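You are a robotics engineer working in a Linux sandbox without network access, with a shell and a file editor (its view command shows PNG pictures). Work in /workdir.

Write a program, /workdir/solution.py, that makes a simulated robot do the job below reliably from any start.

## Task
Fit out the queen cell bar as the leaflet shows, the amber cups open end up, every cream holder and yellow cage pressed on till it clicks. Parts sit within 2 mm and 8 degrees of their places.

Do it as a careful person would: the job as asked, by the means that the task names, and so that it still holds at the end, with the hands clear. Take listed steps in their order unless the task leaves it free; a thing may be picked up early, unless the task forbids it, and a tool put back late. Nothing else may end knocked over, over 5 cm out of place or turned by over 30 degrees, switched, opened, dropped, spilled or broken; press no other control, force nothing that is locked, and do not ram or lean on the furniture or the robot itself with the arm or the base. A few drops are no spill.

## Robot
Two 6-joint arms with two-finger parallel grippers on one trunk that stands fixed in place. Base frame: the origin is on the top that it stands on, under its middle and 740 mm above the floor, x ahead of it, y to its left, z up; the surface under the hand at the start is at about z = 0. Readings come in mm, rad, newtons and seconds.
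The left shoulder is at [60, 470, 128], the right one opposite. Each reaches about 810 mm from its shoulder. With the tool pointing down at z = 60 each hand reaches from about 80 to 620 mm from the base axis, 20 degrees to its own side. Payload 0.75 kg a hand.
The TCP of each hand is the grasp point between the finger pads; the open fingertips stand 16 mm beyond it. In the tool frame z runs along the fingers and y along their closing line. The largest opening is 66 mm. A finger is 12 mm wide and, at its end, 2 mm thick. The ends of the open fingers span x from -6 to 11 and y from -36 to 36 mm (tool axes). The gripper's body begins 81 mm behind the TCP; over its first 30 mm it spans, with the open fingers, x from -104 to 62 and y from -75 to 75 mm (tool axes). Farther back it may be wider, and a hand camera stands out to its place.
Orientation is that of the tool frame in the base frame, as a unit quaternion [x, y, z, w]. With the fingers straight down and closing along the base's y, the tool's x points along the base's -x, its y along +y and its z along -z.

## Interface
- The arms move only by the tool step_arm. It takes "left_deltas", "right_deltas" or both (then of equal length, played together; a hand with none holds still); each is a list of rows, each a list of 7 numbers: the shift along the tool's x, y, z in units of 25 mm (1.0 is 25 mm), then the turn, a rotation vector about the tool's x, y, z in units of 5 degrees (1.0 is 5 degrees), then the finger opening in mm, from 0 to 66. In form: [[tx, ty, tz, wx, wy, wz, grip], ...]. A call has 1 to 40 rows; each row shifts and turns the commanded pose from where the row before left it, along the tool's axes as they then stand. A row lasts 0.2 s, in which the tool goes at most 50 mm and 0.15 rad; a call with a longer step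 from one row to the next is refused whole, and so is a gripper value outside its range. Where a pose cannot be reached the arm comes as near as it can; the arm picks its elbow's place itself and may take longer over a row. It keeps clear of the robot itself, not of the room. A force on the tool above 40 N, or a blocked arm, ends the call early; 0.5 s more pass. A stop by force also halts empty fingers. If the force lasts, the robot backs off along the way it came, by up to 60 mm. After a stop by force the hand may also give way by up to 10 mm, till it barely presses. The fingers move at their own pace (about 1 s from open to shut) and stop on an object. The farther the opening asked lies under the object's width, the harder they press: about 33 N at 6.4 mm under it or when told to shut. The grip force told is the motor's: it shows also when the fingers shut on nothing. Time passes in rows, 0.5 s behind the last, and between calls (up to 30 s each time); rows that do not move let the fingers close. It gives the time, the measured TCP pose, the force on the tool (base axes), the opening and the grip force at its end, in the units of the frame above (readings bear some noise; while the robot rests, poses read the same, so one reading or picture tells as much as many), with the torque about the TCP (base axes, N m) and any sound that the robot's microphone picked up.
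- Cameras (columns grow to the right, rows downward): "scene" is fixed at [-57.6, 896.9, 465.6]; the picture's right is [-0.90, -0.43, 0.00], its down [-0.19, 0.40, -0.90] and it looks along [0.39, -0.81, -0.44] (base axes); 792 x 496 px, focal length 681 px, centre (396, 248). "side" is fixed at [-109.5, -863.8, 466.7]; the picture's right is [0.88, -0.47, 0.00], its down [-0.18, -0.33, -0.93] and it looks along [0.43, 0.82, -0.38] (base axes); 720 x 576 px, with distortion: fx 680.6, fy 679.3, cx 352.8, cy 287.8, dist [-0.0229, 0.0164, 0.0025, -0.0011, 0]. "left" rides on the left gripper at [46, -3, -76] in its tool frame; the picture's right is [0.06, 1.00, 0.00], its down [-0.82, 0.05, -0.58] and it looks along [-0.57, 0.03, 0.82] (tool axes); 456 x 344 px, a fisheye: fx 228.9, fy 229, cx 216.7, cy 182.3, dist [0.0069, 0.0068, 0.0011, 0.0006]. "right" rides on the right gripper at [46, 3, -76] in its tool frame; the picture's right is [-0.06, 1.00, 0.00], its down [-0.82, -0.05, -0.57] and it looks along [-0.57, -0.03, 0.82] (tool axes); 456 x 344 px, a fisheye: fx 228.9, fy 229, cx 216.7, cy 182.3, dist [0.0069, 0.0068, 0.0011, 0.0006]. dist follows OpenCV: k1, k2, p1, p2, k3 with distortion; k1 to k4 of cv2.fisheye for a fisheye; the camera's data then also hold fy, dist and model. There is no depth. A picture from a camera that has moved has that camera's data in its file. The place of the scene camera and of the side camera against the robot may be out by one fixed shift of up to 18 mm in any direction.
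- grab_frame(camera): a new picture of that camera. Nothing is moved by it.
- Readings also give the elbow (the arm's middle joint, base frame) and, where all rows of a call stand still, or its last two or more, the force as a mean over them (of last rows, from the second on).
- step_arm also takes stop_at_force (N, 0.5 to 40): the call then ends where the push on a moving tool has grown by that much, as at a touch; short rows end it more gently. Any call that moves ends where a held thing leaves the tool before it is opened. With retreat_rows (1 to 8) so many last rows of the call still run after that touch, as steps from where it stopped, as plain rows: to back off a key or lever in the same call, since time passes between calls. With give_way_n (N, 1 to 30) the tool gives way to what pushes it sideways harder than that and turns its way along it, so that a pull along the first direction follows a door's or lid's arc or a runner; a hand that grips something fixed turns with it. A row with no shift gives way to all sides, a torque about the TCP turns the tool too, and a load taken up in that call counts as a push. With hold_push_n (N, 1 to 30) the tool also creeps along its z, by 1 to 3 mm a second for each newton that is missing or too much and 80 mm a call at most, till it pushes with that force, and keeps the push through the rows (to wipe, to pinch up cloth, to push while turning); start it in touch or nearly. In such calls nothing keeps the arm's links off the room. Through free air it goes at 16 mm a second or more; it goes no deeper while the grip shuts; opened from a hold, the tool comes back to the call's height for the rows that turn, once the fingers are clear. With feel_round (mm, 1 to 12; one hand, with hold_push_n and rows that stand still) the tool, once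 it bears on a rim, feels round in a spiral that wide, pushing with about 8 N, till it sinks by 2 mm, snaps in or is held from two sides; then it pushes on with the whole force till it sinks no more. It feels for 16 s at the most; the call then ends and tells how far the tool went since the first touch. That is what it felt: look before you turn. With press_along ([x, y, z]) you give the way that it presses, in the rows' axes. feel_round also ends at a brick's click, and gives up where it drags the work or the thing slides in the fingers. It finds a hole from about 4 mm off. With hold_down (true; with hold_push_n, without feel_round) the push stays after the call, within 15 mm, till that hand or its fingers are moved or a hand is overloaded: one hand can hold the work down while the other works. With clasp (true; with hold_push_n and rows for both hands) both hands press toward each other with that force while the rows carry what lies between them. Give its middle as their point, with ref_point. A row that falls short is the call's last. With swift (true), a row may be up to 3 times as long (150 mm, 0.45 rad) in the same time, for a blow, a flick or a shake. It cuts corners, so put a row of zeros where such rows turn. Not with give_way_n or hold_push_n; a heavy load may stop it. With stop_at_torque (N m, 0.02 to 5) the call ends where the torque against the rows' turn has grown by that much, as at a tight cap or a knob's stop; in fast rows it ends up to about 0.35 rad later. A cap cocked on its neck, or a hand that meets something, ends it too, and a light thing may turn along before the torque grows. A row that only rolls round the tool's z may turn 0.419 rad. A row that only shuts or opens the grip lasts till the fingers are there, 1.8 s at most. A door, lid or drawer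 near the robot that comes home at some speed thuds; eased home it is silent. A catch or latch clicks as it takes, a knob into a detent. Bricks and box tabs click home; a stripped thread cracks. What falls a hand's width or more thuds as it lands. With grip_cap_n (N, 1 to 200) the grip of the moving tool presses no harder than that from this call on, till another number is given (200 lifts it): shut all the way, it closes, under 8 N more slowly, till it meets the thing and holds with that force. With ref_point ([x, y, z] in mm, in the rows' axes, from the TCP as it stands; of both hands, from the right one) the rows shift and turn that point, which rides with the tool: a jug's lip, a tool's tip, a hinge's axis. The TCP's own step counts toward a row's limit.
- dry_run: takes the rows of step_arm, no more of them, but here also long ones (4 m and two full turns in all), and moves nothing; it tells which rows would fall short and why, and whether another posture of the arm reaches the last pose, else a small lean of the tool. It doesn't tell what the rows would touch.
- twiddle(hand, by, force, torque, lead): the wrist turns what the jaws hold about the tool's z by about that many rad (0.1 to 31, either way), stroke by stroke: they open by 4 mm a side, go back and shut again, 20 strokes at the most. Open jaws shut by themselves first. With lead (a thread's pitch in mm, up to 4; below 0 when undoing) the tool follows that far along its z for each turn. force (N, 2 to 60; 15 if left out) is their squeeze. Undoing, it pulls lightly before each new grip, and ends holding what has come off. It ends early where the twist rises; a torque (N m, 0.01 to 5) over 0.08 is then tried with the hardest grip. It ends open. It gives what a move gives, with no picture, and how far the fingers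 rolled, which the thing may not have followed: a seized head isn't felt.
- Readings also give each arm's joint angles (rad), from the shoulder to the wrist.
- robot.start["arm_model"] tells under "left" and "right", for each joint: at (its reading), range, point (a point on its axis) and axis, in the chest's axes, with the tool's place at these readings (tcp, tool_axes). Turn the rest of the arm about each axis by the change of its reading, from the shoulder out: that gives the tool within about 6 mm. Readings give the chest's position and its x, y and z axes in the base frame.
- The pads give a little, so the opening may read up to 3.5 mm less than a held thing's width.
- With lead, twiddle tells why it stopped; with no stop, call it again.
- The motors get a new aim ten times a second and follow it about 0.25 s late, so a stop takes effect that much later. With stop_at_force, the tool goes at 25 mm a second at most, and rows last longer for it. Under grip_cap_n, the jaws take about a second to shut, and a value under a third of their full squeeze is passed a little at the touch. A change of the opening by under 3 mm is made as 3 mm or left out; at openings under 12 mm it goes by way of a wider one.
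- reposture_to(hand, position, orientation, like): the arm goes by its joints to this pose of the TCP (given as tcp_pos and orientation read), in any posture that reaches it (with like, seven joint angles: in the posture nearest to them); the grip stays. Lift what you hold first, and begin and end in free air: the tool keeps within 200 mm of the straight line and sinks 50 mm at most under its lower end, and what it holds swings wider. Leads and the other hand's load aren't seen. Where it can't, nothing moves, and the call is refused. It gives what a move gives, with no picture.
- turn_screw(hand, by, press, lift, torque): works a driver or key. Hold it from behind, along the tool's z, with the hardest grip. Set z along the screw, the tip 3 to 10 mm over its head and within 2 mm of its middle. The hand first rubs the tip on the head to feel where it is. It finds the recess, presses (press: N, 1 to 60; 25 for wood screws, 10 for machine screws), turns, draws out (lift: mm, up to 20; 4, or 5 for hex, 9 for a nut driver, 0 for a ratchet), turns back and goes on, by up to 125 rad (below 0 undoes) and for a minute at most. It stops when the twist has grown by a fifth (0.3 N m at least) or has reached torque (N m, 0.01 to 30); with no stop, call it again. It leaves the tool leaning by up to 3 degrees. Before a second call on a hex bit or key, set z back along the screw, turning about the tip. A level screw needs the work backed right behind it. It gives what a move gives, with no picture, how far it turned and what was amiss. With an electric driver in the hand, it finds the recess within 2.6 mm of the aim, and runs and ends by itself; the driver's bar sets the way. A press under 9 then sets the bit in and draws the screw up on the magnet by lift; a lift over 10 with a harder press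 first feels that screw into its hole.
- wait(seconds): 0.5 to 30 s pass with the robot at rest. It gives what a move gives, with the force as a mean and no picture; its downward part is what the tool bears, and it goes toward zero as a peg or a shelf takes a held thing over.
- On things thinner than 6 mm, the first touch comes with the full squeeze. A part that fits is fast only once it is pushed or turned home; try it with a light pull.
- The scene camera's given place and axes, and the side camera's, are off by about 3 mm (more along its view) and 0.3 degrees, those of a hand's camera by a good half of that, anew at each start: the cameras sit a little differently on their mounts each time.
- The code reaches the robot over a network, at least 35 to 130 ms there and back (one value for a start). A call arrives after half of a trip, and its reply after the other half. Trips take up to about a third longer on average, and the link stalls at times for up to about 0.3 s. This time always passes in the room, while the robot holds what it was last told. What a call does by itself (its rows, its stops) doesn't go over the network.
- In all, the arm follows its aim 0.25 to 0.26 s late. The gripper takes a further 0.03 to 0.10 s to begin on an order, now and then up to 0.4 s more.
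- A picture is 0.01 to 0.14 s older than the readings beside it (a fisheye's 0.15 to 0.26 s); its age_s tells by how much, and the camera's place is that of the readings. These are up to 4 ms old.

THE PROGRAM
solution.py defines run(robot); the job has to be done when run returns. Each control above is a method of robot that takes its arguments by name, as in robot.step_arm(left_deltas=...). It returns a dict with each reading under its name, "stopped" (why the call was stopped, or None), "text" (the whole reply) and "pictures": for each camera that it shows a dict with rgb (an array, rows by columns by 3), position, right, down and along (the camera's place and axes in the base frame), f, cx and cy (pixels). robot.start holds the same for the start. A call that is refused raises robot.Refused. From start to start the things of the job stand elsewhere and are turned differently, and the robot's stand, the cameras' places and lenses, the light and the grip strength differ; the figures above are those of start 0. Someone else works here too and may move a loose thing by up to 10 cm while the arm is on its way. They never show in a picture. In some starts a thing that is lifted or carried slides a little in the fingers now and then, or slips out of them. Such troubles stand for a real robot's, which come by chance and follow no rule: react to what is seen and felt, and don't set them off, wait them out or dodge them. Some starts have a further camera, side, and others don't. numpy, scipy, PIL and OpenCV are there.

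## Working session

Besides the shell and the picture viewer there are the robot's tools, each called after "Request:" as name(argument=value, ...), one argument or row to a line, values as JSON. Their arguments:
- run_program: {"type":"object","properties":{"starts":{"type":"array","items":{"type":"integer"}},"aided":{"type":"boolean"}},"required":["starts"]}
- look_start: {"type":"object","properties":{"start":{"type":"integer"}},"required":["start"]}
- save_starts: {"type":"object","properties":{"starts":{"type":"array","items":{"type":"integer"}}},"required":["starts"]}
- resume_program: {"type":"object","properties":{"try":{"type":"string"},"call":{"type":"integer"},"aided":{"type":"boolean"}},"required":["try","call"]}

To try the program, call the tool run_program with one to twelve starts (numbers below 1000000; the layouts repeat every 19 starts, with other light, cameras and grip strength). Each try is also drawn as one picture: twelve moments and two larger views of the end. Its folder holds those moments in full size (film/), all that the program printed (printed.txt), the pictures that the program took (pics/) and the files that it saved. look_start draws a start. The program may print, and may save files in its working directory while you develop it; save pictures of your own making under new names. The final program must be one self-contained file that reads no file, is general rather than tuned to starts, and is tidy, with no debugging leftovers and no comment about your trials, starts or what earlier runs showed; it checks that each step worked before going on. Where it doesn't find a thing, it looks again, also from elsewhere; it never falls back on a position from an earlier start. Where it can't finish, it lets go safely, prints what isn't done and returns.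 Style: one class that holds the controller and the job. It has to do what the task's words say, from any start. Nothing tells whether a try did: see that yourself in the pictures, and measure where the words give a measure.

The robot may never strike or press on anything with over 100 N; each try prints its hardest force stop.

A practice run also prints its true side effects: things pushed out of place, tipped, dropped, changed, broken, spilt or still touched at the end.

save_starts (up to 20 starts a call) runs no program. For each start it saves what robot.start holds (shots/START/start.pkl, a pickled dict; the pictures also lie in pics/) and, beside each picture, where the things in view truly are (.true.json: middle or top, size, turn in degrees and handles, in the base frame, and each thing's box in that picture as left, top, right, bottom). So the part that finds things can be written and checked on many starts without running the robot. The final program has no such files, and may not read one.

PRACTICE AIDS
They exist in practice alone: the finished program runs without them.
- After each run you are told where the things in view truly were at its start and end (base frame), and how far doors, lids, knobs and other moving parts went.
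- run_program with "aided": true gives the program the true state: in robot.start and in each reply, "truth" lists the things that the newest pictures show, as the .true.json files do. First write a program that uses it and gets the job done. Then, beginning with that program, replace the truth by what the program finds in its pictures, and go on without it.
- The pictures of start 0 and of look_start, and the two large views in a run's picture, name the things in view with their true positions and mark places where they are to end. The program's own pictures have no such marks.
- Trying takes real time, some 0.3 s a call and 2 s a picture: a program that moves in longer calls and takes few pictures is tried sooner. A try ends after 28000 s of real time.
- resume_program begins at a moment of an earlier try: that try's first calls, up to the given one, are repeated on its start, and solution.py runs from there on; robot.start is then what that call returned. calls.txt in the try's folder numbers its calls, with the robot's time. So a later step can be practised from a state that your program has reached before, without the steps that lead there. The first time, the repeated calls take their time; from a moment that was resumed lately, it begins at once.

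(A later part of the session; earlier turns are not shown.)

```bash
cd /workdir; sed -n 880,1290p clean.py
```

```text
    def stand_boxes(arm):
        """Boxes that make up the eight-sided foot and column of an arm."""
        return [box(arm.shoulder * [1, 1, 0], about(UP, yaw), [radius, radius * np.tan(np.pi / 8), top])
                for radius, top in ((102, 15), (62, 165)) for yaw in (0, 45, 90, 135)]

    def robot_boxes(self):
        """Boxes round the robot's middle post and the stands of its arms."""
        post = [box([0, 0, 0], np.eye(3), [48, 48, 55]), box([0, 0, 70], np.eye(3), [33, 33, 60]),
                box([-75, 0, 330], about(EY, -20), [22, 22, 220])]
        return post + [each for arm in self.arms.values() for each in self.stand_boxes(arm)]

    def jig_boxes(self, blocks, margin=0.0):
        origin, axes = self.jig_frame(self.jig)
        return [box(origin + axes @ [0, y, top / 2], axes, np.array([half_x, half_y, top / 2]) + margin)
                for y, half_x, half_y, _, top in blocks]

    def obstacles(self, leave_out=None):
        """Boxes round all that stands on the table, but for one part or socket."""
        boxes = self.robot_boxes() + [each for fixture in self.fixtures.values() for each in fixture]
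        if self.jig is not None:
            boxes += self.jig_boxes(self.jig_blocks(leave_out))
        for part in self.parts:
            if part is not leave_out and part.doubt < 10:
                shape = SHAPES[part.kind]
                half = np.array([shape.radius, shape.radius, shape.half]) + part.doubt
                boxes.append(box(part.centre, frame_of(part.axis), half))
        return np.array(boxes)

    def jig_blocks(self, leave_out=None):
        """The jig's boxes, with those round its clamp screws and round what stands on each socket."""
        blocks = [*JIG_BOXES, *([y, 28, 8, 0, PLATE_TOP + 7] for y in JIG_BOXES[6:, 0])]
        sockets = [socket for socket in self.sockets if socket is not leave_out]
        return blocks + [block for socket in sockets for block in self.stack_blocks(socket)]

    @staticmethod
    def stack_blocks(socket):
        shapes = [SHAPES[kind] for kind in socket.stack]
        return [[socket.y, 7, 7, PLATE_TOP, PLATE_TOP + 7]] + [
            [socket.y, shape.radius, shape.radius, PLATE_TOP, PLATE_TOP + shape.seat + shape.half] for shape in shapes]

    def levels(self, points):
        """The height of the table, board or jig under each point."""
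        boards = [self.fixtures[kind][0] for kind in BOARDS if kind in self.fixtures]
        boxes = np.array(self.jig_boxes(self.jig_blocks()) + boards)
        local = np.matmul(points - boxes[:, None, :3], boxes[:, 3:12].reshape(-1, 3, 3))
        return ((np.abs(local) < boxes[:, None, 12:])[..., :2].all(-1) * 2 * boxes[:, None, 14]).max(0)

    def clearance(self, arm, q, boxes, opening, load=None):
        """The least distance of arm, hand and load from the table and the boxes; below 0 if the arm meets itself."""
        place, axes, joints, _ = self.chain(arm, q + self.joint_errors(arm, q))
        hull = hand_hull(opening)
        if load:
            hull = np.r_[hull, np.insert(outline_of(load), 3, 1.0, axis=1)]
        hand = place + hull[:, :3] @ axes.T
        shoulder, elbow, wrist = joints[1], joints[2], joints[4]
        points = np.r_[hand, np.linspace(elbow, wrist, 9), np.linspace(wrist, place - 150 * axes[:, 2], 3)]
        radii = np.r_[hull[:, 3], np.full(12, 45.0)]
        room = np.minimum(points[:, 2], distances(points, boxes)) - radii
        links = np.array([box((a + b) / 2, frame_of(b - a), [20, 20, np.linalg.norm(b - a) / 2 - 30])
                          for a, b in ((shoulder, elbow), (elbow, wrist))])
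        return room.min() if distances(hand[hull[:, 2] > -120], links).min() > 0 else -50.0

    @staticmethod
    def strain(arm, q):
        """A cost for joints near their limits, a straight wrist or elbow, and a rolled forearm."""
        margin = min((q - arm.limits[:, 0]).min(), (arm.limits[:, 1] - q).min())
        wrist, elbow = q[4], q[2] - arm.crank
        if margin < 0.06 or wrist < 0.25 or elbow < 0.2:
            return np.inf
        return 12 * (max(0.25 - margin, 0) + max(0.5 - wrist, 0) + max(0.5 - elbow, 0)) + 0.6 * abs(q[3])

    def stance(self, arm, place, axes, boxes, opening, rise=APPROACH, least=0.5):
        """The posture, with its cost, in which the arm can go down to a pose from just above it; or None."""
        q = self.solve(arm, place, axes)
        above = self.solve(arm, place + rise * UP, axes) if rise and q is not None else q
        if above is None or np.abs(above - q).max() > 0.7:
            return None
        cost = max(self.strain(arm, q), self.strain(arm, above))
        rooms = []
        for each in [q, above] if rise else [q]:
            rooms.append(self.clearance(arm, each, boxes, opening) if cost < np.inf else -np.inf)
            if rooms[-1] < least:
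                return None
        cost += max(4 - rooms[0], 0) * 0.5 + max(15 - rooms[-1], 0) * 0.1 + 0.15 * np.abs(q - arm.q).sum()
        cost += 0.2 * max(42 - distances(place + BODY_HULL[:, :3] @ axes.T, np.array(self.stand_boxes(arm))).min(), 0)
        cost += 12 * sum(np.abs(q - snag).max() < 0.4 for snag in arm.snags)
        return Record(cost=cost, arm=arm, q=q, above=above, place=place, axes=axes, rise=rise)

    def route(self, arm, goal):
        """The corners of a clear way through the joints' space to these readings, as low as may be."""
        boxes, ends = self.obstacles(), [arm.q, goal]
        opening = round(max(arm.grip, self.opening(arm)))
        rooms = np.array([self.clearance(arm, q, boxes, opening, arm.held) for q in ends])
        places = np.array([self.chain(arm, q)[0] for q in ends])

        def is_clear(start, end):
            for q in self.between(arm, start, end, step=14.0):
                need = rooms - 2 + 0.08 * np.linalg.norm(places - self.chain(arm, q)[0], axis=1)
                if self.clearance(arm, q, boxes, opening, arm.held) < min(12.0, *need):
                    return False
            return True

        if is_clear(*ends):
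            return [goal]
        corners = ends
        for detour in DETOURS[1:]:
            exits = [np.clip(q + detour, *(arm.limits + [0.05, -0.05]).T) for q in ends]
            usable = [is_clear(*leg) for leg in zip(ends, exits)]
            corners = [new if use else old for new, use, old in zip(exits, usable, corners)]
            if any(usable) and is_clear(*corners):
                return [corner for corner, end in zip(corners, ends) if corner is not end] + [goal]
        raise self.snag(arm, goal, "no clear way was found")

    def travel(self, arm, goal):
        """Takes the arm through free air to these readings, the other arm being out of the way."""
        other = self.arms[HANDS[1 - HANDS.index(arm.hand)]]
        if not other.parked and goal is not arm.home:
            self.park(other)
        arm.parked = False
        for _ in range(2):
            corners = self.route(arm, goal)
            commands = [self.aim_for(arm, q, q - before) for before, q in zip([arm.q] + corners, corners)]
            self.send(arm, np.repeat(commands, 2, axis=0))
            if np.abs(arm.bias).max() < MOST_BIAS:
                return
            self.reposture(arm, arm.q)
        raise self.snag(arm, goal, "the arm fell short of its goal")

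    def park(self, arm):
        self.travel(arm, arm.home)
        arm.parked = True

    def vantages(self, arms, target, ranges, pitches, lean=12.0):
        """Postures from which a camera sees a point above its fingers, lean degrees off the tool's axis."""
        boxes, found = self.obstacles(), []
        sight = about(EY, -lean) @ UP
        for arm, distance, pitch, heading in itertools.product(arms, ranges, pitches, HEADINGS):
            axes = tool_axes(heading, pitch)
            place = target - axes @ (self.mount(arm)[0] + sight * distance)
            stance = self.stance(arm, place, axes, boxes, round(arm.grip), rise=0, least=12)
            if stance:
                stance.sight, stance.distance, stance.pitch = axes @ sight, distance, pitch
                found.append(stance)
        return found

    # ------------------------------------------------------------------ measuring a part

    def cut_patch(self, view, kind, centre, margin):
        """The bit of a picture round a place, straightened: likeness to the kind, and lightness, as local contrasts."""
        shape = SHAPES[kind]
        distance, frame = np.linalg.norm(centre - view.eye), frame_of(centre - view.eye)
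        count = int((np.hypot(shape.radius, shape.half) + margin) / shape.pixel)
        across = np.moveaxis(np.mgrid[-count:count + 1, -count:count + 1], 0, -1) * shape.pixel
        rays = unit(across @ frame[:, :2].T + distance * frame[:, 2])
        pixels = to_pixels(view.lens, rays @ view.axes)
        tones = sample(view.tones, pixels)
        patch = Record(eye=view.eye, rays=rays, across=across @ frame[:, :2].T, shape=shape,
                       free=self.is_free(view, pixels).astype(np.float32)[..., None],
                       softness=max(distance / view.lens.focal[0] / shape.pixel, 0.8))
        patch.cover = blur(patch.free, shape.scale / shape.pixel)[..., None] + 1e-6
        patch.noises = np.array([noise for _, _, noise in LAYER_MODELS]) / shape.pixel
        alike = likeness(kind, tones)
        if kind == "holder":
            # Where the green board borders on wood, a thin seam has the holder's colour; glare leaves it none.
            alike = opened(alike, 7)
            near = np.linalg.norm(across, axis=-1) < shape.radius + 4
            patch.noises[0] *= 1 + 13 * (sample(view.image, pixels)[near] > BURNT).mean()
        patch.seen = self.contrast(patch, np.dstack([alike, tones[..., 0]]))
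        patch.seen[..., 1] = 0.4 * np.tanh(patch.seen[..., 1] / 0.4)
        return patch

    @staticmethod
    def contrast(patch, layers):
        return (layers - blur(layers * patch.free, patch.shape.scale / patch.shape.pixel) / patch.cover) * patch.free

    def expected(self, patch, centre, axis):
        layers = render(patch.shape, centre, axis, patch.eye, patch.rays, patch.softness)
        return self.contrast(patch, layers).reshape(-1, layers.shape[-1])

    @staticmethod
    def explain(patch, products, matches):
        """How strong each layer is in the likeness and the lightness, and how much of the picture that explains."""
        strengths, score = [], 0
        for channel, (usual, spread, _) in enumerate(LAYER_MODELS):
            weight, prior = patch.noises[channel] ** -2, spread ** -2.0
            pulled = matches[..., channel] * weight + prior * usual
            strengths.append(pulled @ np.linalg.inv(products * weight + np.diag(prior)))
            score = score + (strengths[-1] * pulled).sum(-1) - prior @ usual ** 2
        return np.stack(strengths, -1), score

    def seek_part(self, view, kind, centre, axes, reach):
        """For each of these axes, the score and place of the best match within reach of a centre."""
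        shape, patch, found = SHAPES[kind], self.cut_patch(view, kind, centre, reach + 3), []
        steps = int(reach / shape.pixel)
        inner = np.s_[steps:len(patch.rays) - steps, steps:len(patch.rays) - steps]
        for axis in axes:
            layers = render(shape, centre, axis, patch.eye, patch.rays[inner], patch.softness)
            layers -= blur(layers, shape.scale / shape.pixel)
            matches = np.array([[cv2.matchTemplate(seen, layer, cv2.TM_CCORR) for seen in cv2.split(patch.seen)]
                                for layer in cv2.split(layers)]).transpose(2, 3, 0, 1)
            scores = self.explain(patch, np.tensordot(layers, layers, [(0, 1)] * 2), matches)[1]
            i, j = np.unravel_index(scores.argmax(), scores.shape)
            middle = len(patch.rays) // 2 - steps
            found.append((scores[i, j], centre + patch.across[middle + i, middle + j], axis))
        return found

    def fit_part(self, views, kind, centre, axis, ways, start=None, rounds=6):
        """Fits a part's pose to pictures. Each row of ways is a shift and a turn by which it may well be off."""
        shape, ways = SHAPES[kind], np.array(ways, float)

        def pose_of(x):
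            return centre + x @ ways[:, :3], turn(x @ ways[:, 3:]) @ axis

        x = np.zeros(len(ways)) if start is None else start
        patches = [self.cut_patch(view, kind, pose_of(x)[0], 7) for view in views]
        steps = shape.pixel / (np.linalg.norm(ways[:, :3], axis=1) + np.linalg.norm(ways[:, 3:], axis=1) * shape.half)
        for turn_number in range(rounds):
            normal, slope, scores = np.eye(len(x)), x.copy(), []
            for patch in patches:
                seen, layers = patch.seen.reshape(-1, 2), self.expected(patch, *pose_of(x))
                strengths, score = self.explain(patch, layers.T @ layers, layers.T @ seen)
                weights = strengths / patch.noises
                changes = np.array([(self.expected(patch, *pose_of(x + step * e)) - layers) @ weights / step
                                    for step, e in zip(steps * (-1) ** turn_number, np.eye(len(x)))])
                rim = unit(layers[:, -1])[:, None]
                rates = (changes - rim * (changes * rim).sum(1, keepdims=True)).reshape(len(x), -1)
                normal += rates @ rates.T
                slope += rates @ (layers @ weights - seen / patch.noises).ravel()
                scores.append(score)
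            x = x - np.clip(1.4 * np.linalg.solve(normal, slope), -4 * steps, 4 * steps)
        return Record(kind=kind, centre=pose_of(x)[0], axis=pose_of(x)[1], score=sum(scores) - x @ x)

    @staticmethod
    def attitudes(kind):
        """The axes that a part is tried with: upright, upside down, lying every way and, if it is short, tipped."""
        if kind == "cage":
            return [UP, -UP] + [about(UP, azimuth) @ EX for azimuth in range(0, 360, 15)]
        return [UP, -UP] + [about(UP, azimuth) @ about(EY, tilt) @ UP
                            for tilt, step in ((90, 30), (25, 60)) for azimuth in range(0, 360, step)]

    def spot_part(self, view, part):
        """The best match to a part in one picture, put down along the line of sight on whatever lies there."""
        _, centre, axis = max(self.seek_part(view, part.kind, part.centre, self.attitudes(part.kind), 15 + part.doubt),
                              key=lambda match: match[0])
        ray = view.eye + np.linspace(0.5, 1.3, 160)[:, None] * (centre - view.eye)
        grounded = ray[:, 2] < self.levels(ray) + reach_down(part.kind, axis)
        return Record(kind=part.kind, centre=ray[grounded.argmax()] if grounded.any() else centre, axis=axis)

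    def identify(self, views, part):
        """The best fit of a part to several pictures; its lead is that over the best fit that is turned otherwise."""
        axes, guesses = self.attitudes(part.kind), []
        for matches in zip(*(self.seek_part(view, part.kind, part.centre, axes, 9) for view in views)):
            sights = [unit(centre - view.eye) for view, (_, centre, _) in zip(views, matches)]
            flats = [np.eye(3) - np.outer(sight, sight) for sight in sights]
            gaps = sum(flat @ (centre - part.centre) for flat, (_, centre, _) in zip(flats, matches))
            centre = part.centre + np.linalg.solve(sum(flats) + 0.02 * np.eye(3), gaps)
            miss = sum(((flat @ (match[1] - centre)) ** 2).sum() for flat, match in zip(flats, matches))
            guesses.append((sum(match[0] for match in matches) / (1 + miss / 20), centre, matches[0][2]))
        best = sorted(guesses, key=lambda guess: -guess[0])[:3]
        lying = max((guess for guess in guesses if abs(guess[2][2]) < 0.5), key=lambda guess: guess[0])
        tried = {tuple(axis.round(2) + 0): (centre, axis) for _, centre, axis in
                 [(0, best[0][1], -best[0][2]), guesses[0], lying, *best]}
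        fits = sorted((self.fit_part(views, part.kind, centre, axis, loose_ways(axis, 10, 6, 0.3))
                       for centre, axis in tried.values()), key=lambda fit: -fit.score)
        fits[0].lead = fits[0].score - max([fit.score for fit in fits if fit.axis @ fits[0].axis < 0.75] + [0])
        return fits[0]

    def put_to_rest(self, part):
        """Sets a fitted part on what it lies on; its lift is how much higher the arm that saw it finds it."""
        if abs(part.axis[2]) > np.cos(np.radians(12)):
            part.axis = UP * np.sign(part.axis[2])
        foot = part.centre[2] - reach_down(part.kind, part.axis)
        part.lift = min(foot - self.levels(outline_of(part)), key=abs)
        if abs(part.lift) > 6:
            part.lift = 0.0
        part.centre = part.centre - part.lift * UP
        return part

    # ------------------------------------------------------------------ getting to know the table

    def get_ready(self):
        """Learns how each camera sits on its gripper and takes both arms out of the way."""
        for arm in self.arms.values():
            self.reposture(arm, arm.q)
            self.set_grip(arm, 66)
            arm.finger_fit = self.fit_fingers(self.look(arm))
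            if arm.finger_fit:
                arm.calibration[10:] = arm.finger_fit.x
            self.park(arm)

    def overview(self, shift=0.0):
        """Pictures of the whole table from above the height of all that stands on it."""
        views = []
        for arm in self.arms.values():
            self.set_grip(arm, 66)
            for x, y, pitch in OVERVIEW_STOPS:
                place = np.array([x + shift, np.sign(arm.shoulder[1]) * (y + shift), 300.0])
                stance = self.stance(arm, place, tool_axes(0, pitch), self.obstacles(), 66, rise=0, least=5)
                if stance:
                    self.travel(arm, stance.q)
                    views.append(self.look(arm))
            arm.wood = self.wood_tones([view for view in views if view.arm is arm])
        return [self.place_view(view) for view in views]

    def plans(self, views, kinds, height, screens=()):
        """The table from above: its likeness to each kind, as the nearest pictures show it past the screens."""
        points = np.dstack([PLAN_GRID, np.full(PLAN_GRID.shape[:2], height)])
        totals, weights = 0, 0.02
        for view in views:
            pixels = self.project(view, points)
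            seen = self.is_free(view, pixels)
            if len(screens):
                seen[seen] = ~hidden(points[seen], view.eye, screens)
            weight = seen * (400 / np.linalg.norm(points - view.eye, axis=-1)) ** 6
            totals = totals + weight * np.array([sample(likeness(kind, view.tones), pixels) for kind in kinds])
            weights = weights + weight
        return (totals / weights * self.table).astype(np.float32)

    def seek_table(self, views):
        """Marks the cells of the plan that lie on the table."""
        wood = ndimage.binary_opening(self.plans(views, ["table"], 0)[0] > 0.5, iterations=3)
        regions = ndimage.label(wood)[0]
        if wood.mean() > 0.2:
            cells = np.argwhere(regions == np.bincount(regions[wood]).argmax())[:, ::-1].astype(np.int32)
            self.table = cv2.fillConvexPoly(np.zeros_like(self.table), cv2.convexHull(cells), 1.0)

    def seek_jig(self, views):
        """The jig's rough place and turn from the picture that shows it best, or None."""
        score, place, yaw = max((best_match(self.plans([view], ["jig"], PLATE_TOP - 5)[0], jig_pattern, 165,
                                            np.arange(-88, 90, 4)) for view in views), key=lambda match: match[0])
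        return np.r_[place[:2], np.radians(yaw)] if score > 0.33 else None

    def seek_fixtures(self, views, margin):
        """Puts boxes round the leaflet, the wall behind it and the two boards."""
        score, foot, yaw = best_match(self.plans(views, ["white"], 0)[0], leaflet_pattern, 245, np.arange(-45, 46))
        if score > 0.3:
            axes = about(UP, yaw) @ about(EY, LEAFLET_LEAN)
            sheet = box(foot + axes @ [50, 0, 160], axes, np.array([56, LEAFLET_HALF + 8, 165]) + margin)
            self.fixtures["white"] = [sheet, box([foot[0] + 330, 0, 0], np.eye(3), [100, 1000, 1000])]
        for kind, half in BOARDS.items():
            board, table = self.plans(views, [kind, "table"], 2 * half[2], self.jig_boxes(JIG_BOXES[:1], 5))
            pattern = functools.partial(slab_pattern, *half[:2], 12)
            score, middle, yaw = best_match(board - table, pattern, 140, np.arange(-90, 90, 2))
            if score > 1.2:
                self.fixtures[kind] = [box(middle + half[2] * UP, about(UP, yaw), np.add(half, [margin, margin, 0]))]

    def seek_parts(self, views):
        """All that looks like a loose part; what does not lie on the table or the green board is less likely."""
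        stacks = [block for socket in self.sockets for block in self.stack_blocks(socket)[1:]]
        screens = self.robot_boxes() + self.fixtures.get("white", []) + self.jig_boxes(stacks, 4)
        plans = self.plans(views, ("far holder", "far cup", "cage", "table", "green"), 10, screens)
        setting = 0.3 + 0.7 * ramp(blur(np.minimum(plans[2:].sum(0), 1), 20 / PLAN_CELL), 0.3, 0.65)
        parts = []
        for (kind, shape), plan in zip(SHAPES.items(), plans):
            long = shape.half > 2 * shape.radius
            half = np.array([shape.half if long else shape.radius, shape.radius])
            scores, yaws = match_plan(plan, functools.partial(slab_pattern, *half, 9), shape.half + 22,
                                      np.arange(0, 180, 10) if long else [0])
            scores *= np.maximum(setting, 0.8 * long)
            for _ in range(12):
                cell = np.unravel_index(scores.argmax(), scores.shape)
                if scores[cell] < 0.03:
                    break
                axes = about(UP, yaws[cell])
                parts.append(likely_part(kind, np.r_[PLAN_GRID[cell], 10], axes @ EX if long else UP, scores[cell]))
                scores[(np.abs((PLAN_GRID - PLAN_GRID[cell]) @ axes[:2, :2]) < half * 1.4 + 4).all(-1)] = 0
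        return parts

    def sight_jig(self, view, spread=(4, 0.02), search=8):
        """Fits the jig in a picture and lets the calibration learn from it."""
        fit = self.fit_jig(view, self.jig, spread, search)
        if fit:
            fit.settled = False
            self.jig_sightings.append(fit)
            self.calibrate()
            self.place_view(view)
        return fit

    def calibrate_arm(self, arm):
        """Looks at the jig from postures as unlike as may be, so that the arm's errors show."""
        seen = []
        for attempt in range(16):
            if attempt in (0, 3):
                ranges = (160, 220, 300) if attempt else (230, 320)
                stances = [stance for socket in self.sockets[::3]
                           for stance in self.vantages([arm], self.seat(socket), ranges, (-45, -25, 0, 25))]
            if len(seen) == 11 or not stances:
                break
            enough = 0.8 if attempt < 3 else 2
            novelty = [min([np.linalg.norm((stance.q - q) * [2, 2, 2, 1, 1.5, 0.6]) for q in seen] + [enough])
                       - 0.2 * stance.cost - stance.distance / 200 for stance in stances]
            stance = stances.pop(int(np.argmax(novelty)))
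            self.travel(arm, stance.q)
            view = self.look(arm)
            if self.sight_jig(view, (15, 0.1), 26) if len(seen) < 3 else self.sight_jig(view):
                seen.append(view.q)
        return len(seen) >= 4

    # ------------------------------------------------------------------ choosing a move

    @staticmethod
    def holds(part, axes, pitch):
        """Places of the tool at which the fingertips lie beside a part, the best first."""
        shape, sine = SHAPES[part.kind], np.sin(np.radians(pitch))
        if abs(part.axis[2]) > 0.7:
            tip = FINGERTIP - TIP_HALF_WIDTH * sine * EX
            return [part.centre + along * part.axis * np.sign(part.axis[2]) - axes @ tip for along in shape.holds[0]]
        return [part.centre + along * part.axis + (TIP_HALF_WIDTH * abs(sine) - depth) * UP - axes @ FINGERTIP
                for depth in (min(shape.radius - 1.2, 9), shape.radius * 0.4) for along in shape.holds[1]]

    def grasps(self, part, arms):
```

```bash
cd /workdir; sed -n 1290,1700p clean.py
```

```text
    def grasps(self, part, arms):
        """The ways to take hold of a part: for each arm and each attitude of the part in the hand, the best."""
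        shape, boxes, best = SHAPES[part.kind], self.obstacles(part), {}
        top = part.centre[2] + reach_down(part.kind, part.axis)
        for arm, heading, pitch in itertools.product(arms, bearing(part.axis) + HEADINGS, PITCHES):
            axes = tool_axes(heading, pitch)
            skew = abs(axes[:, 1] @ part.axis)
            if skew > 0.45:
                continue
            for (rank, place), room in itertools.product(enumerate(self.holds(part, axes, pitch)), (16, 9)):
                rise = top - (place + axes @ FINGERTIP)[2] + 22
                grasp = self.stance(arm, place, axes, boxes, shape.width + room, rise)
                if grasp:
                    grasp.opening, grasp.held = shape.width + room, self.as_held(part, place, axes)
                    grasp.cost += 0.7 * rank + 0.3 * (16 - room) + 0.03 * abs(pitch) + arm.parked
                    grasp.cost += skew * (10 if abs(part.axis[2]) > 0.7 else 60)
                    key = arm.hand, round(lean_of(grasp.held) / 8)
                    best[key] = min(best.get(key, grasp), grasp, key=lambda each: each.cost)
                    break
        return list(best.values())

    @staticmethod
    def as_held(part, place, axes):
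        """A part's pose in the frame of a tool whose fingers have shut on it."""
        flat = axes * [1, 0, 1]
        return Record(kind=part.kind, centre=(part.centre - place) @ flat, axis=unit(part.axis @ flat))

    @staticmethod
    def as_set_down(held, place, axes):
        """Where a part comes to rest when a tool in this pose lets it go just over the table."""
        axis = axes @ held.axis
        axis = unit(axis * ([0, 0, 1] if abs(axis[2]) > 0.7 else [1, 1, 0]))
        centre = np.r_[(place + axes @ held.centre)[:2], reach_down(held.kind, axis)]
        return likely_part(held.kind, centre, axis, 1.0, doubt=4.0, known=True)

    @staticmethod
    def setting_pose(held, target, heading, tilt, on_socket):
        """The tool's pose that brings a held part, at this tilt, to its seat or just over a spot on the table."""
        axes = tool_axes(heading, lean_of(held) - tilt)
        place = target - axes @ held.centre
        if not on_socket:
            tips = FINGERTIP + np.outer((-1, 1), TIP_HALF_WIDTH * EX)
            place[2] = target[2] + max(0.7 - (outline_of(held) @ axes[2]).min(), 2.0 - (tips @ axes[2]).min())
        return place, axes

    def landing(self, arm, held, target, tilt, boxes, socket=None):
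        """The best posture in which to put a held part on a socket or a spot; or None."""
        shape, found = SHAPES[held.kind], []
        opening = shape.width + (13 if socket else 18)
        rise = APPROACH if socket else max(APPROACH, shape.half + 15)
        for heading in HEADINGS:
            place, axes = self.setting_pose(held, target, heading, tilt, bool(socket))
            stance = self.stance(arm, place, axes, boxes, opening, rise)
            if stance:
                vars(stance).update(target=target, heading=heading, tilt=tilt, socket=socket, opening=opening)
                if socket:
                    stance.cost += 2 * abs(np.sin(np.radians(heading) - self.jig[2]))
                    stance.cost += 15 * max(0.8 + arm.crank - stance.q[2], 0)
                else:
                    stance.cost += self.regrasp_cost(self.as_set_down(held, place, axes), boxes)
                found.append(stance)
        return min(found, key=lambda stance: stance.cost, default=None)

    def regrasp_cost(self, part, boxes):
        """The cost of the grasp that a part asks for next: from above if it stands, aslant if it lies."""
        for heading, pitch in ((0, 0), (60, 0), (-60, 0)) if part.axis[2] else ((bearing(part.axis), 35),):
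            axes = tool_axes(heading, pitch)
            place, opening = self.holds(part, axes, pitch)[0], SHAPES[part.kind].width + 16
            stances = [self.stance(arm, place, axes, boxes, opening) for arm in self.arms.values()]
            if any(stances):
                return min(stance.cost for stance in stances if stance)
        return 15.0

    def socket_landing(self, arm, held, sockets):
        landings = [self.landing(arm, held, self.seat(socket, held.kind), 0, self.obstacles(socket), socket)
                    for socket in sockets]
        return min(filter(None, landings), key=lambda landing: landing.cost, default=None)

    def spots(self, part, sockets):
        """Free spots on the table, each with a cost for the way there and for the way on to a socket."""
        shape, boxes = SHAPES[part.kind], self.obstacles(part)
        upright = Record(kind=part.kind, centre=FINGERTIP + shape.holds[0][0] * UP, axis=-UP)
        arms = list(self.arms.values())
        fitters = [arm for arm in arms if self.socket_landing(arm, upright, sockets)] or arms
        points = np.insert(PLAN_GRID[::9, ::9][ndimage.minimum_filter(self.table, 41)[::9, ::9] > 0], 2, 0.0, axis=1)
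        rooms = np.minimum(distances(points + 10 * UP, boxes), distances(points + 90 * UP, boxes) - 60)
        found = []
        for point, room in zip(points, rooms):
            if room > 30 and point[0] > 100:
                postures = [self.solve(arm, point + 80 * UP, tool_axes(0, 0)) for arm in fitters]
                strains = [12 + np.linalg.norm(point - arm.shoulder) / 100 if q is None
                           else min(self.strain(arm, q), 17) for arm, q in zip(fitters, postures)]
                way = np.linalg.norm(point - part.centre) + 0.5 * np.linalg.norm(point[:2] - self.jig[:2])
                found.append(Record(point=point, cost=min(strains) + way / 120 + max(60 - room, 0) / 15))
        return sorted(found, key=lambda spot: spot.cost)

    def spot_landing(self, arm, held, tilt, spots, boxes):
        found = []
        for spot in [spot for spot in spots if np.linalg.norm(spot.point - arm.shoulder) < 720][:70]:
            landing = self.landing(arm, held, spot.point, tilt, boxes)
            if landing:
                landing.cost += spot.cost
                found.append(landing)
            if len(found) == 6:
                break
        return min(found, key=lambda landing: landing.cost, default=None)

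    def choose_move(self, part, sockets, arms):
        """A grasp and a landing: on a socket if that can be, else on the table, so that the part is nearer to it."""
        options, shape = [], SHAPES[part.kind]
        stands_true = part.axis[2] == 1 and part.centre[2] - shape.half < 25
        for grasp in self.grasps(part, arms):
            lean = lean_of(grasp.held)
            off = abs(lean - shape.pitch[0])
            if off < 17:
                options.append((grasp.cost + shape.pitch[1] * off + 25 * (not stands_true), grasp, None))
            for (rest, detour), aslant in itertools.product(RESTS, {-shape.slant, 0, shape.slant}):
                if PITCH_LIMITS[0] <= wrap(lean - rest - aslant) <= PITCH_LIMITS[1]:
                    options.append((grasp.cost + detour + 0.15 * abs(aslant), grasp, rest + aslant))
        best, spots = (np.inf, None, None), None
        for cost, grasp, tilt in sorted(options, key=lambda option: option[0]):
            if cost + (0 if tilt is None else 2) > best[0]:
                continue
            if tilt is None:
                landing = self.socket_landing(grasp.arm, grasp.held, sockets)
            else:
                spots = self.spots(part, sockets) if spots is None else spots
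                landing = self.spot_landing(grasp.arm, grasp.held, tilt, spots, self.obstacles(part))
            if landing and cost + landing.cost < best[0]:
                best = (cost + landing.cost, grasp, landing)
        if best[1] is None:
            raise Setback(f"no way was found to move a {part.kind}")
        return best[1:]

    # ------------------------------------------------------------------ handling a part

    def forget(self, part):
        self.parts = [each for each in self.parts if each is not part]

    def examine(self, part, arms):
        """Measures a part from close by: from above, then aslant till it is plain which way it lies."""
        shape, views, fit = SHAPES[part.kind], [], part
        seats = [self.seat(socket, part.kind) for socket in self.sockets if part.kind in socket.stack]
        fitted = [seat + rim_points(UP, shape.radius, shape.half) for seat in seats if apart(seat, part.centre) < 80]
        screens = self.obstacles(part)
        screens = screens[[distances(part.centre[None], each[None])[0] > 3 for each in screens]]

        def cost(stance):
            if not views:
                return stance.cost + 0.05 * stance.distance + 0.02 * abs(stance.pitch) + stance.arm.parked
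            spread = min(angle_between(stance.sight, fit.centre - view.eye) for view in views)
            return (stance.cost + 0.05 * stance.distance + 0.3 * abs(spread - 42)
                    - 12 * abs(stance.sight[:2] @ fit.axis[:2])
                    + 30 * hidden(fit.centre[None], fit.centre - stance.sight * stance.distance, screens)[0])

        for _ in range(5):
            pitches = (-15, -30, -45, 25) if views else (0, -20, 15, -40)
            stances = self.vantages(arms, fit.centre, (150, 180, 230), pitches)
            if not stances:
                raise Setback(f"a {part.kind} cannot be looked at")
            stance = min(stances, key=cost)
            arms, stance.arm.grip = [stance.arm], 66.0
            self.travel(stance.arm, stance.q)
            views.append(self.without(self.look(stance.arm), fitted))
            if len(views) == 1:
                fit = self.spot_part(views[0], part)
                continue
            fit = self.identify(views, fit)
            if fit.score < 0 or (fit.score > shape.least and fit.lead > 40 + 0.04 * fit.score):
                break
        if fit.score < shape.least:
            self.forget(part)
            raise Setback(f"no {part.kind} is where one seemed to be")
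        self.put_to_rest(fit)
        vars(fit).update(promise=1.0, doubt=1.0, known=True, seen_by=arms[0])
        body = box(fit.centre, frame_of(fit.axis), [shape.radius, shape.radius, shape.half])[None]
        others = [each for each in self.parts if distances(each.centre[None], body)[0] > 4]
        if len(others) == len(self.parts) or part.doubt > 10:
            others = [each for each in others if each is not part]
        self.parts = others + [fit]
        return fit

    def refit(self, view, kind, centre, axis, ways, slides=((0, 0, 0),)):
        """Fits a part anew in one picture; it may have shifted a little, or slid, since it was measured."""
        matches = [(*self.seek_part(view, kind, centre + slide, [axis], 6)[0], slide) for slide in np.array(slides)]
        _, match, _, slide = max(matches, key=lambda match: match[0] - match[3] @ match[3] / 4)
        sight, shifts = unit(centre - view.eye), np.array(ways)[:, :3]
        rates = shifts @ (np.eye(3) - 0.8 * np.outer(sight, sight))
        shift = match - centre - 0.8 * sight * (sight @ slide)
        amounts = np.linalg.solve(rates @ rates.T + 0.25 * np.eye(len(ways)), rates @ shift)
        starts = [amounts, None] if np.linalg.norm(match - centre) > 2 else [amounts]
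        fits = [self.fit_part([view], kind, centre, axis, ways, start) for start in starts]
        return max(fits, key=lambda fit: fit.score)

    def holds_something(self, arm):
        return arm.grip == 0 and self.opening(arm) > 4

    def measure_held(self, arm, held, across, along, swing):
        """Finds how the part sits in the fingers, given how far (mm, rad) it may be from an earlier estimate."""
        view, shape = self.look(arm), SHAPES[held.kind]
        if not self.holds_something(arm):
            raise Setback(f"the {held.kind} slipped out of the fingers")
        place, axes = self.pose(arm, view.q)
        x, y, z = axes.T
        lever = axes @ (held.centre - FINGERTIP + 5 * UP)
        ways = [[*x * across, 0, 0, 0], [*y * 0.5, 0, 0, 0], [*z * along, 0, 0, 0],
                [*np.cross(y, lever) * swing, *y * swing]]
        guess = held.kind, place + axes @ held.centre, axes @ held.axis
        slides = np.outer(np.arange(-2, 3) * shape.half / 6, z)
        fit = self.refit(view, *guess, ways, slides)
        if angle_between(fit.axis, guess[2]) < shape.vague:
            fit = self.refit(view, *guess, ways[:3], slides)
        if fit.score > 0:
            arm.held = Record(kind=held.kind, centre=(fit.centre - place) @ axes, axis=fit.axis @ axes)
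        return view

    def lower(self, arm, place, axes, gap):
        """Lines the fingertips up some way over a pose, then goes straight down to it. Tells how far off they stay."""
        self.glide(arm, place + gap * UP, axes)
        error = self.settle(arm, place + gap * UP, axes, FINGERTIP, 0.7, 2.0, tries=6)
        if np.linalg.norm(error[:2]) > 2.5:
            raise self.snag(arm, arm.q, "the hand cannot be lined up")
        self.glide(arm, place + UP, axes, step=5)
        error = self.settle(arm, place, axes, FINGERTIP, 1.0, 0.8, tries=3)
        return np.linalg.norm(error)

    def rise(self, arm, height):
        """Takes the tool straight up, or up and inward where the arm is too short for that."""
        place, axes = self.pose(arm)
        goals = (place + height * UP + drift * unit((arm.shoulder - place) * [1, 1, 0]) for drift in (0, 10, 25, 50))
        self.glide(arm, next((goal for goal in goals if self.solve(arm, goal, axes) is not None), place))

    def pick(self, part, grasp):
        """Takes hold of a part, after a last look at it from between the fingers."""
        arm, shape = grasp.arm, SHAPES[part.kind]
        arm.grip = grasp.opening
        self.travel(arm, grasp.above)
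        ways = [[4, 0, 0, 0, 0, 0], [0, 4, 0, 0, 0, 0], [0, 0, 0, 0, 0, 0.1]]
        fit = self.refit(self.look(arm), part.kind, part.centre + part.lift * UP, part.axis, ways)
        if fit.score < 10:
            part.known = False
            raise Setback(f"the {part.kind} is no longer there")
        swing = about(UP, bearing(fit.axis) - bearing(part.axis) if abs(part.axis[2]) < 0.7 else 0)
        if self.lower(arm, fit.centre + swing @ (grasp.place - part.centre), swing @ grasp.axes, grasp.rise - 16) > 5:
            raise self.snag(arm, grasp.q, f"the fingers cannot get down to the {part.kind}")
        held = self.as_held(fit, *self.pose(arm))
        self.set_grip(arm, 0, grip_cap_n=shape.squeeze)
        if abs(self.opening(arm) - shape.width) > 3.5:
            self.release(arm, grasp.opening, grasp.rise)
            raise self.snag(arm, grasp.q, f"the fingers did not get the {part.kind}")
        self.forget(part)
        arm.held = held
        self.rise(arm, grasp.rise)
        self.measure_held(arm, held, 2.5, 1.0, 0.05)

    def release(self, arm, opening, height):
        self.set_grip(arm, opening)
        arm.held = None
        self.rise(arm, height)

    def set_down(self, arm, landing, lift):
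        """Puts the held part on a spot of the table."""
        self.travel(arm, landing.above)
        self.measure_held(arm, arm.held, 1.5, 1.5, 0.08)
        place, axes = self.setting_pose(arm.held, landing.target + lift * UP, landing.heading, landing.tilt, False)
        if self.lower(arm, place, axes, 8) > 10:
            raise self.snag(arm, landing.q, f"the {arm.held.kind} cannot be set down")
        self.parts.append(self.as_set_down(arm.held, *self.pose(arm)))
        self.release(arm, landing.opening, landing.rise)

    def seat_as_seen(self, view, socket, kind):
        """Where a part belongs on a socket, as the picture shows it to the arm that took it."""
        place, axes = self.pose(view.arm, view.q)
        clear = self.without(view, [place + outline_of(view.arm.held) @ axes.T] if view.arm.held else [])
        fit = self.fit_jig(clear, self.jig, (2.0, 0.01), 5)
        if fit is None:
            return self.seat(socket, kind)
        return view.eye + view.axes @ fit.axes.T @ ([0, socket.y, PLATE_TOP + SHAPES[kind].seat] - fit.eye)

    def steer(self, arm, goal, foot, drop=0.0):
        """A fine step that takes the held part's foot over a goal, and down or up. Gives its height over the goal.

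        Only shoulder and wrist correct its place, for base and elbow would jump when they cross their slack.
        """
        point, rates = self.tool_point(arm, foot)
        motion = np.linalg.solve(rates, [0, 0, -max(drop, 0), 0, 0, 0])
        motion[FINE_JOINTS] += np.linalg.solve(rates[:3, FINE_JOINTS], [*(goal - point)[:2] / 2, max(-drop, 0)])
        if drop:
            motion[1] += np.sign(drop) * self.slack(arm, arm.q)[1] - arm.play[1]
        self.send(arm, [arm.command + motion])
        point = self.tool_point(arm, foot)[0]
        if point[2] < goal[2] + SHAPES[arm.held.kind].entry and apart(point, goal) > 3.3:
            raise Setback(f"a {arm.held.kind} went astray over its socket")
        return point[2] - goal[2]

    def hover(self, arm, goal, foot, tolerance, tries):
        """Steers the held part's foot till it is right over a goal."""
        for _ in range(tries):
            if apart(self.tool_point(arm, foot)[0], goal) < tolerance:
                return
            self.steer(arm, goal, foot)

    def line_up(self, arm, landing, held):
        """Brings the held part just over its socket, by sight. Gives where its foot belongs, and that foot."""
        shape = SHAPES[held.kind]
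        for attempt in range(4):
            view = self.measure_held(arm, held, 0.7, 3.0, 0.05)
            seat = self.seat_as_seen(view, landing.socket, held.kind)
            place, axes = self.setting_pose(arm.held, seat, landing.heading, 0, True)
            foot = arm.held.centre - shape.half * arm.held.axis
            goal = place + axes @ foot
            offset = self.tool_point(arm, foot)[0] - goal
            if not attempt or np.linalg.norm(offset[:2]) > 4 or offset[2] < shape.entry + 1:
                self.glide(arm, place + (shape.entry + 4.5) * UP, axes, step=5)
                # Base and wrist are left in the middle of their slack, where they stand stillest.
                self.send(arm, [arm.command - arm.play * [1, 0, 0, 1, 1, 1]])
                self.steer(arm, goal, foot)
            elif np.linalg.norm(offset[:2]) < 1.0:
                break
            self.hover(arm, goal, foot, 0.6, 10)
        return goal, foot

    def descend(self, arm, goal, foot):
        """Takes the held part down in strides till it is inside its mouth or rests on something. Gives its height."""
        shape = SHAPES[arm.held.kind]
        heights = [self.tool_point(arm, foot)[0][2] - goal[2]]
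        while heights[-1] > shape.inside:
            patience = 2 if self.push(arm) > shape.touch else 6
            if len(heights) > patience and heights[-1 - patience] - heights[-1] < 1.5:
                break
            if heights[-1] > 5.5:
                self.hover(arm, goal, foot, 1.0, 3)
            heights.append(self.steer(arm, goal, foot, 2.0))
        return heights[-1]

    def press(self, arm, goal, foot, bias, clicks):
        """Pushes straight down, harder step by step, till one step after a new click."""
        axes = self.pose(arm)[1]
        for push in PUSHES:
            clicked = self.clicks > clicks
            point, rates = self.tool_point(arm, foot)
            q = self.solve(arm, np.r_[goal[:2], point[2] - 1] - axes @ foot, axes)
            if q is None or point[2] < goal[2] - 4 or self.push(arm) > 31:
                return
            lead = -JOINT_YIELD * rates[2] * push / 1000
            play = 0.7 * self.slack(arm, q) * np.clip((q - arm.q) / 1e-3, -1, 1)
            self.send(arm, [q + self.sag(arm, q) + bias + lead + play], rest=2)
            if clicked:
                return

    def unload(self, arm, bias):
        """Takes the push off; bias is what the joints' commands needed in free air."""
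        self.send(arm, [arm.q + self.sag(arm, arm.q) + bias], rest=1)
        arm.bias, arm.play = bias, np.zeros(6)

    def insert(self, arm, goal, foot):
        """Feels the held part into its mouth and brings it home. Tells whether it got there."""
        shape, clicks, bias = SHAPES[arm.held.kind], self.clicks, arm.bias.copy()
        aims = goal + SEARCH @ self.pose(arm)[1].T * [1, 1, 0]
        height = self.descend(arm, aims[0], foot)
        for aim in aims[1:]:
            if height < shape.rim or self.clicks > clicks:
                break
            self.unload(arm, bias)
            for _ in range(4):
                if self.steer(arm, aim, foot, -2.0) > height + 1.5:
                    break
            self.hover(arm, aim, foot, 0.5, 8)
            height = self.descend(arm, aim, foot)
        if shape.clicks:
            with contextlib.suppress(Setback):
                self.press(arm, goal, foot, bias, clicks)
        self.unload(arm, bias)
        return self.clicks > clicks if shape.clicks else height < shape.rim

    def sits(self, view, socket, kind):
        """Tells whether a picture shows a part of this kind upright on a socket."""
        shape, seat = SHAPES[kind], self.seat_as_seen(view, socket, kind)
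        ways = np.r_[np.eye(6)[:3], [[*np.cross(way, UP) * 0.3 * shape.half, *way * 0.3] for way in (EX, EY)]]
        fit = self.refit(view, kind, seat, UP, ways)
        if not shape.clicks:
            # A loose fit can wedge aslant, and then half looks like one that stands upright.
            tipped = [about(UP, azimuth) @ about(EY, 32) @ UP for azimuth in range(0, 360, 45)]
            _, centre, axis = max(self.seek_part(view, kind, seat + UP, tipped, 5), key=lambda match: match[0])
            rival = self.fit_part([view], kind, centre, axis, loose_ways(axis, 1.5, 1.5, 0.2))
            fit = rival if rival.score > fit.score + 60 else fit
        return fit.score > 0 and angle_between(fit.axis, UP) < 12 and apart(fit.centre, seat) < shape.radius / 3

    def confirm(self, socket, view=None):
        """Looks whether the top part of a socket sits right; if not, it counts as a loose part again."""
        kind = socket.stack[-1]
        if view and self.sits(view, socket, kind):
            return
        stances = self.vantages(self.arms.values(), self.seat(socket, kind), (140, 170, 220), (0, -20, 15))
        for _ in range(1 if view else 2):
            if not stances:
                return
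            stance = min(stances, key=lambda stance: stance.cost + 0.05 * stance.distance + 3 * stance.arm.parked)
            self.travel(stance.arm, stance.q)
            if self.sits(self.look(stance.arm), socket, kind):
                return
            stances = [each for each in stances if angle_between(each.sight, stance.sight) > 15]
        print(f"A {kind} does not sit right; it is taken up again.")
        socket.stack.pop()
        self.parts.append(likely_part(kind, self.seat(socket, kind), UP, 2.0, known=True))

    def put_on(self, arm, landing):
        """Fits the held part on its socket."""
        kind = arm.held.kind
        self.travel(arm, landing.above)
        if not self.insert(arm, *self.line_up(arm, landing, arm.held)):
```

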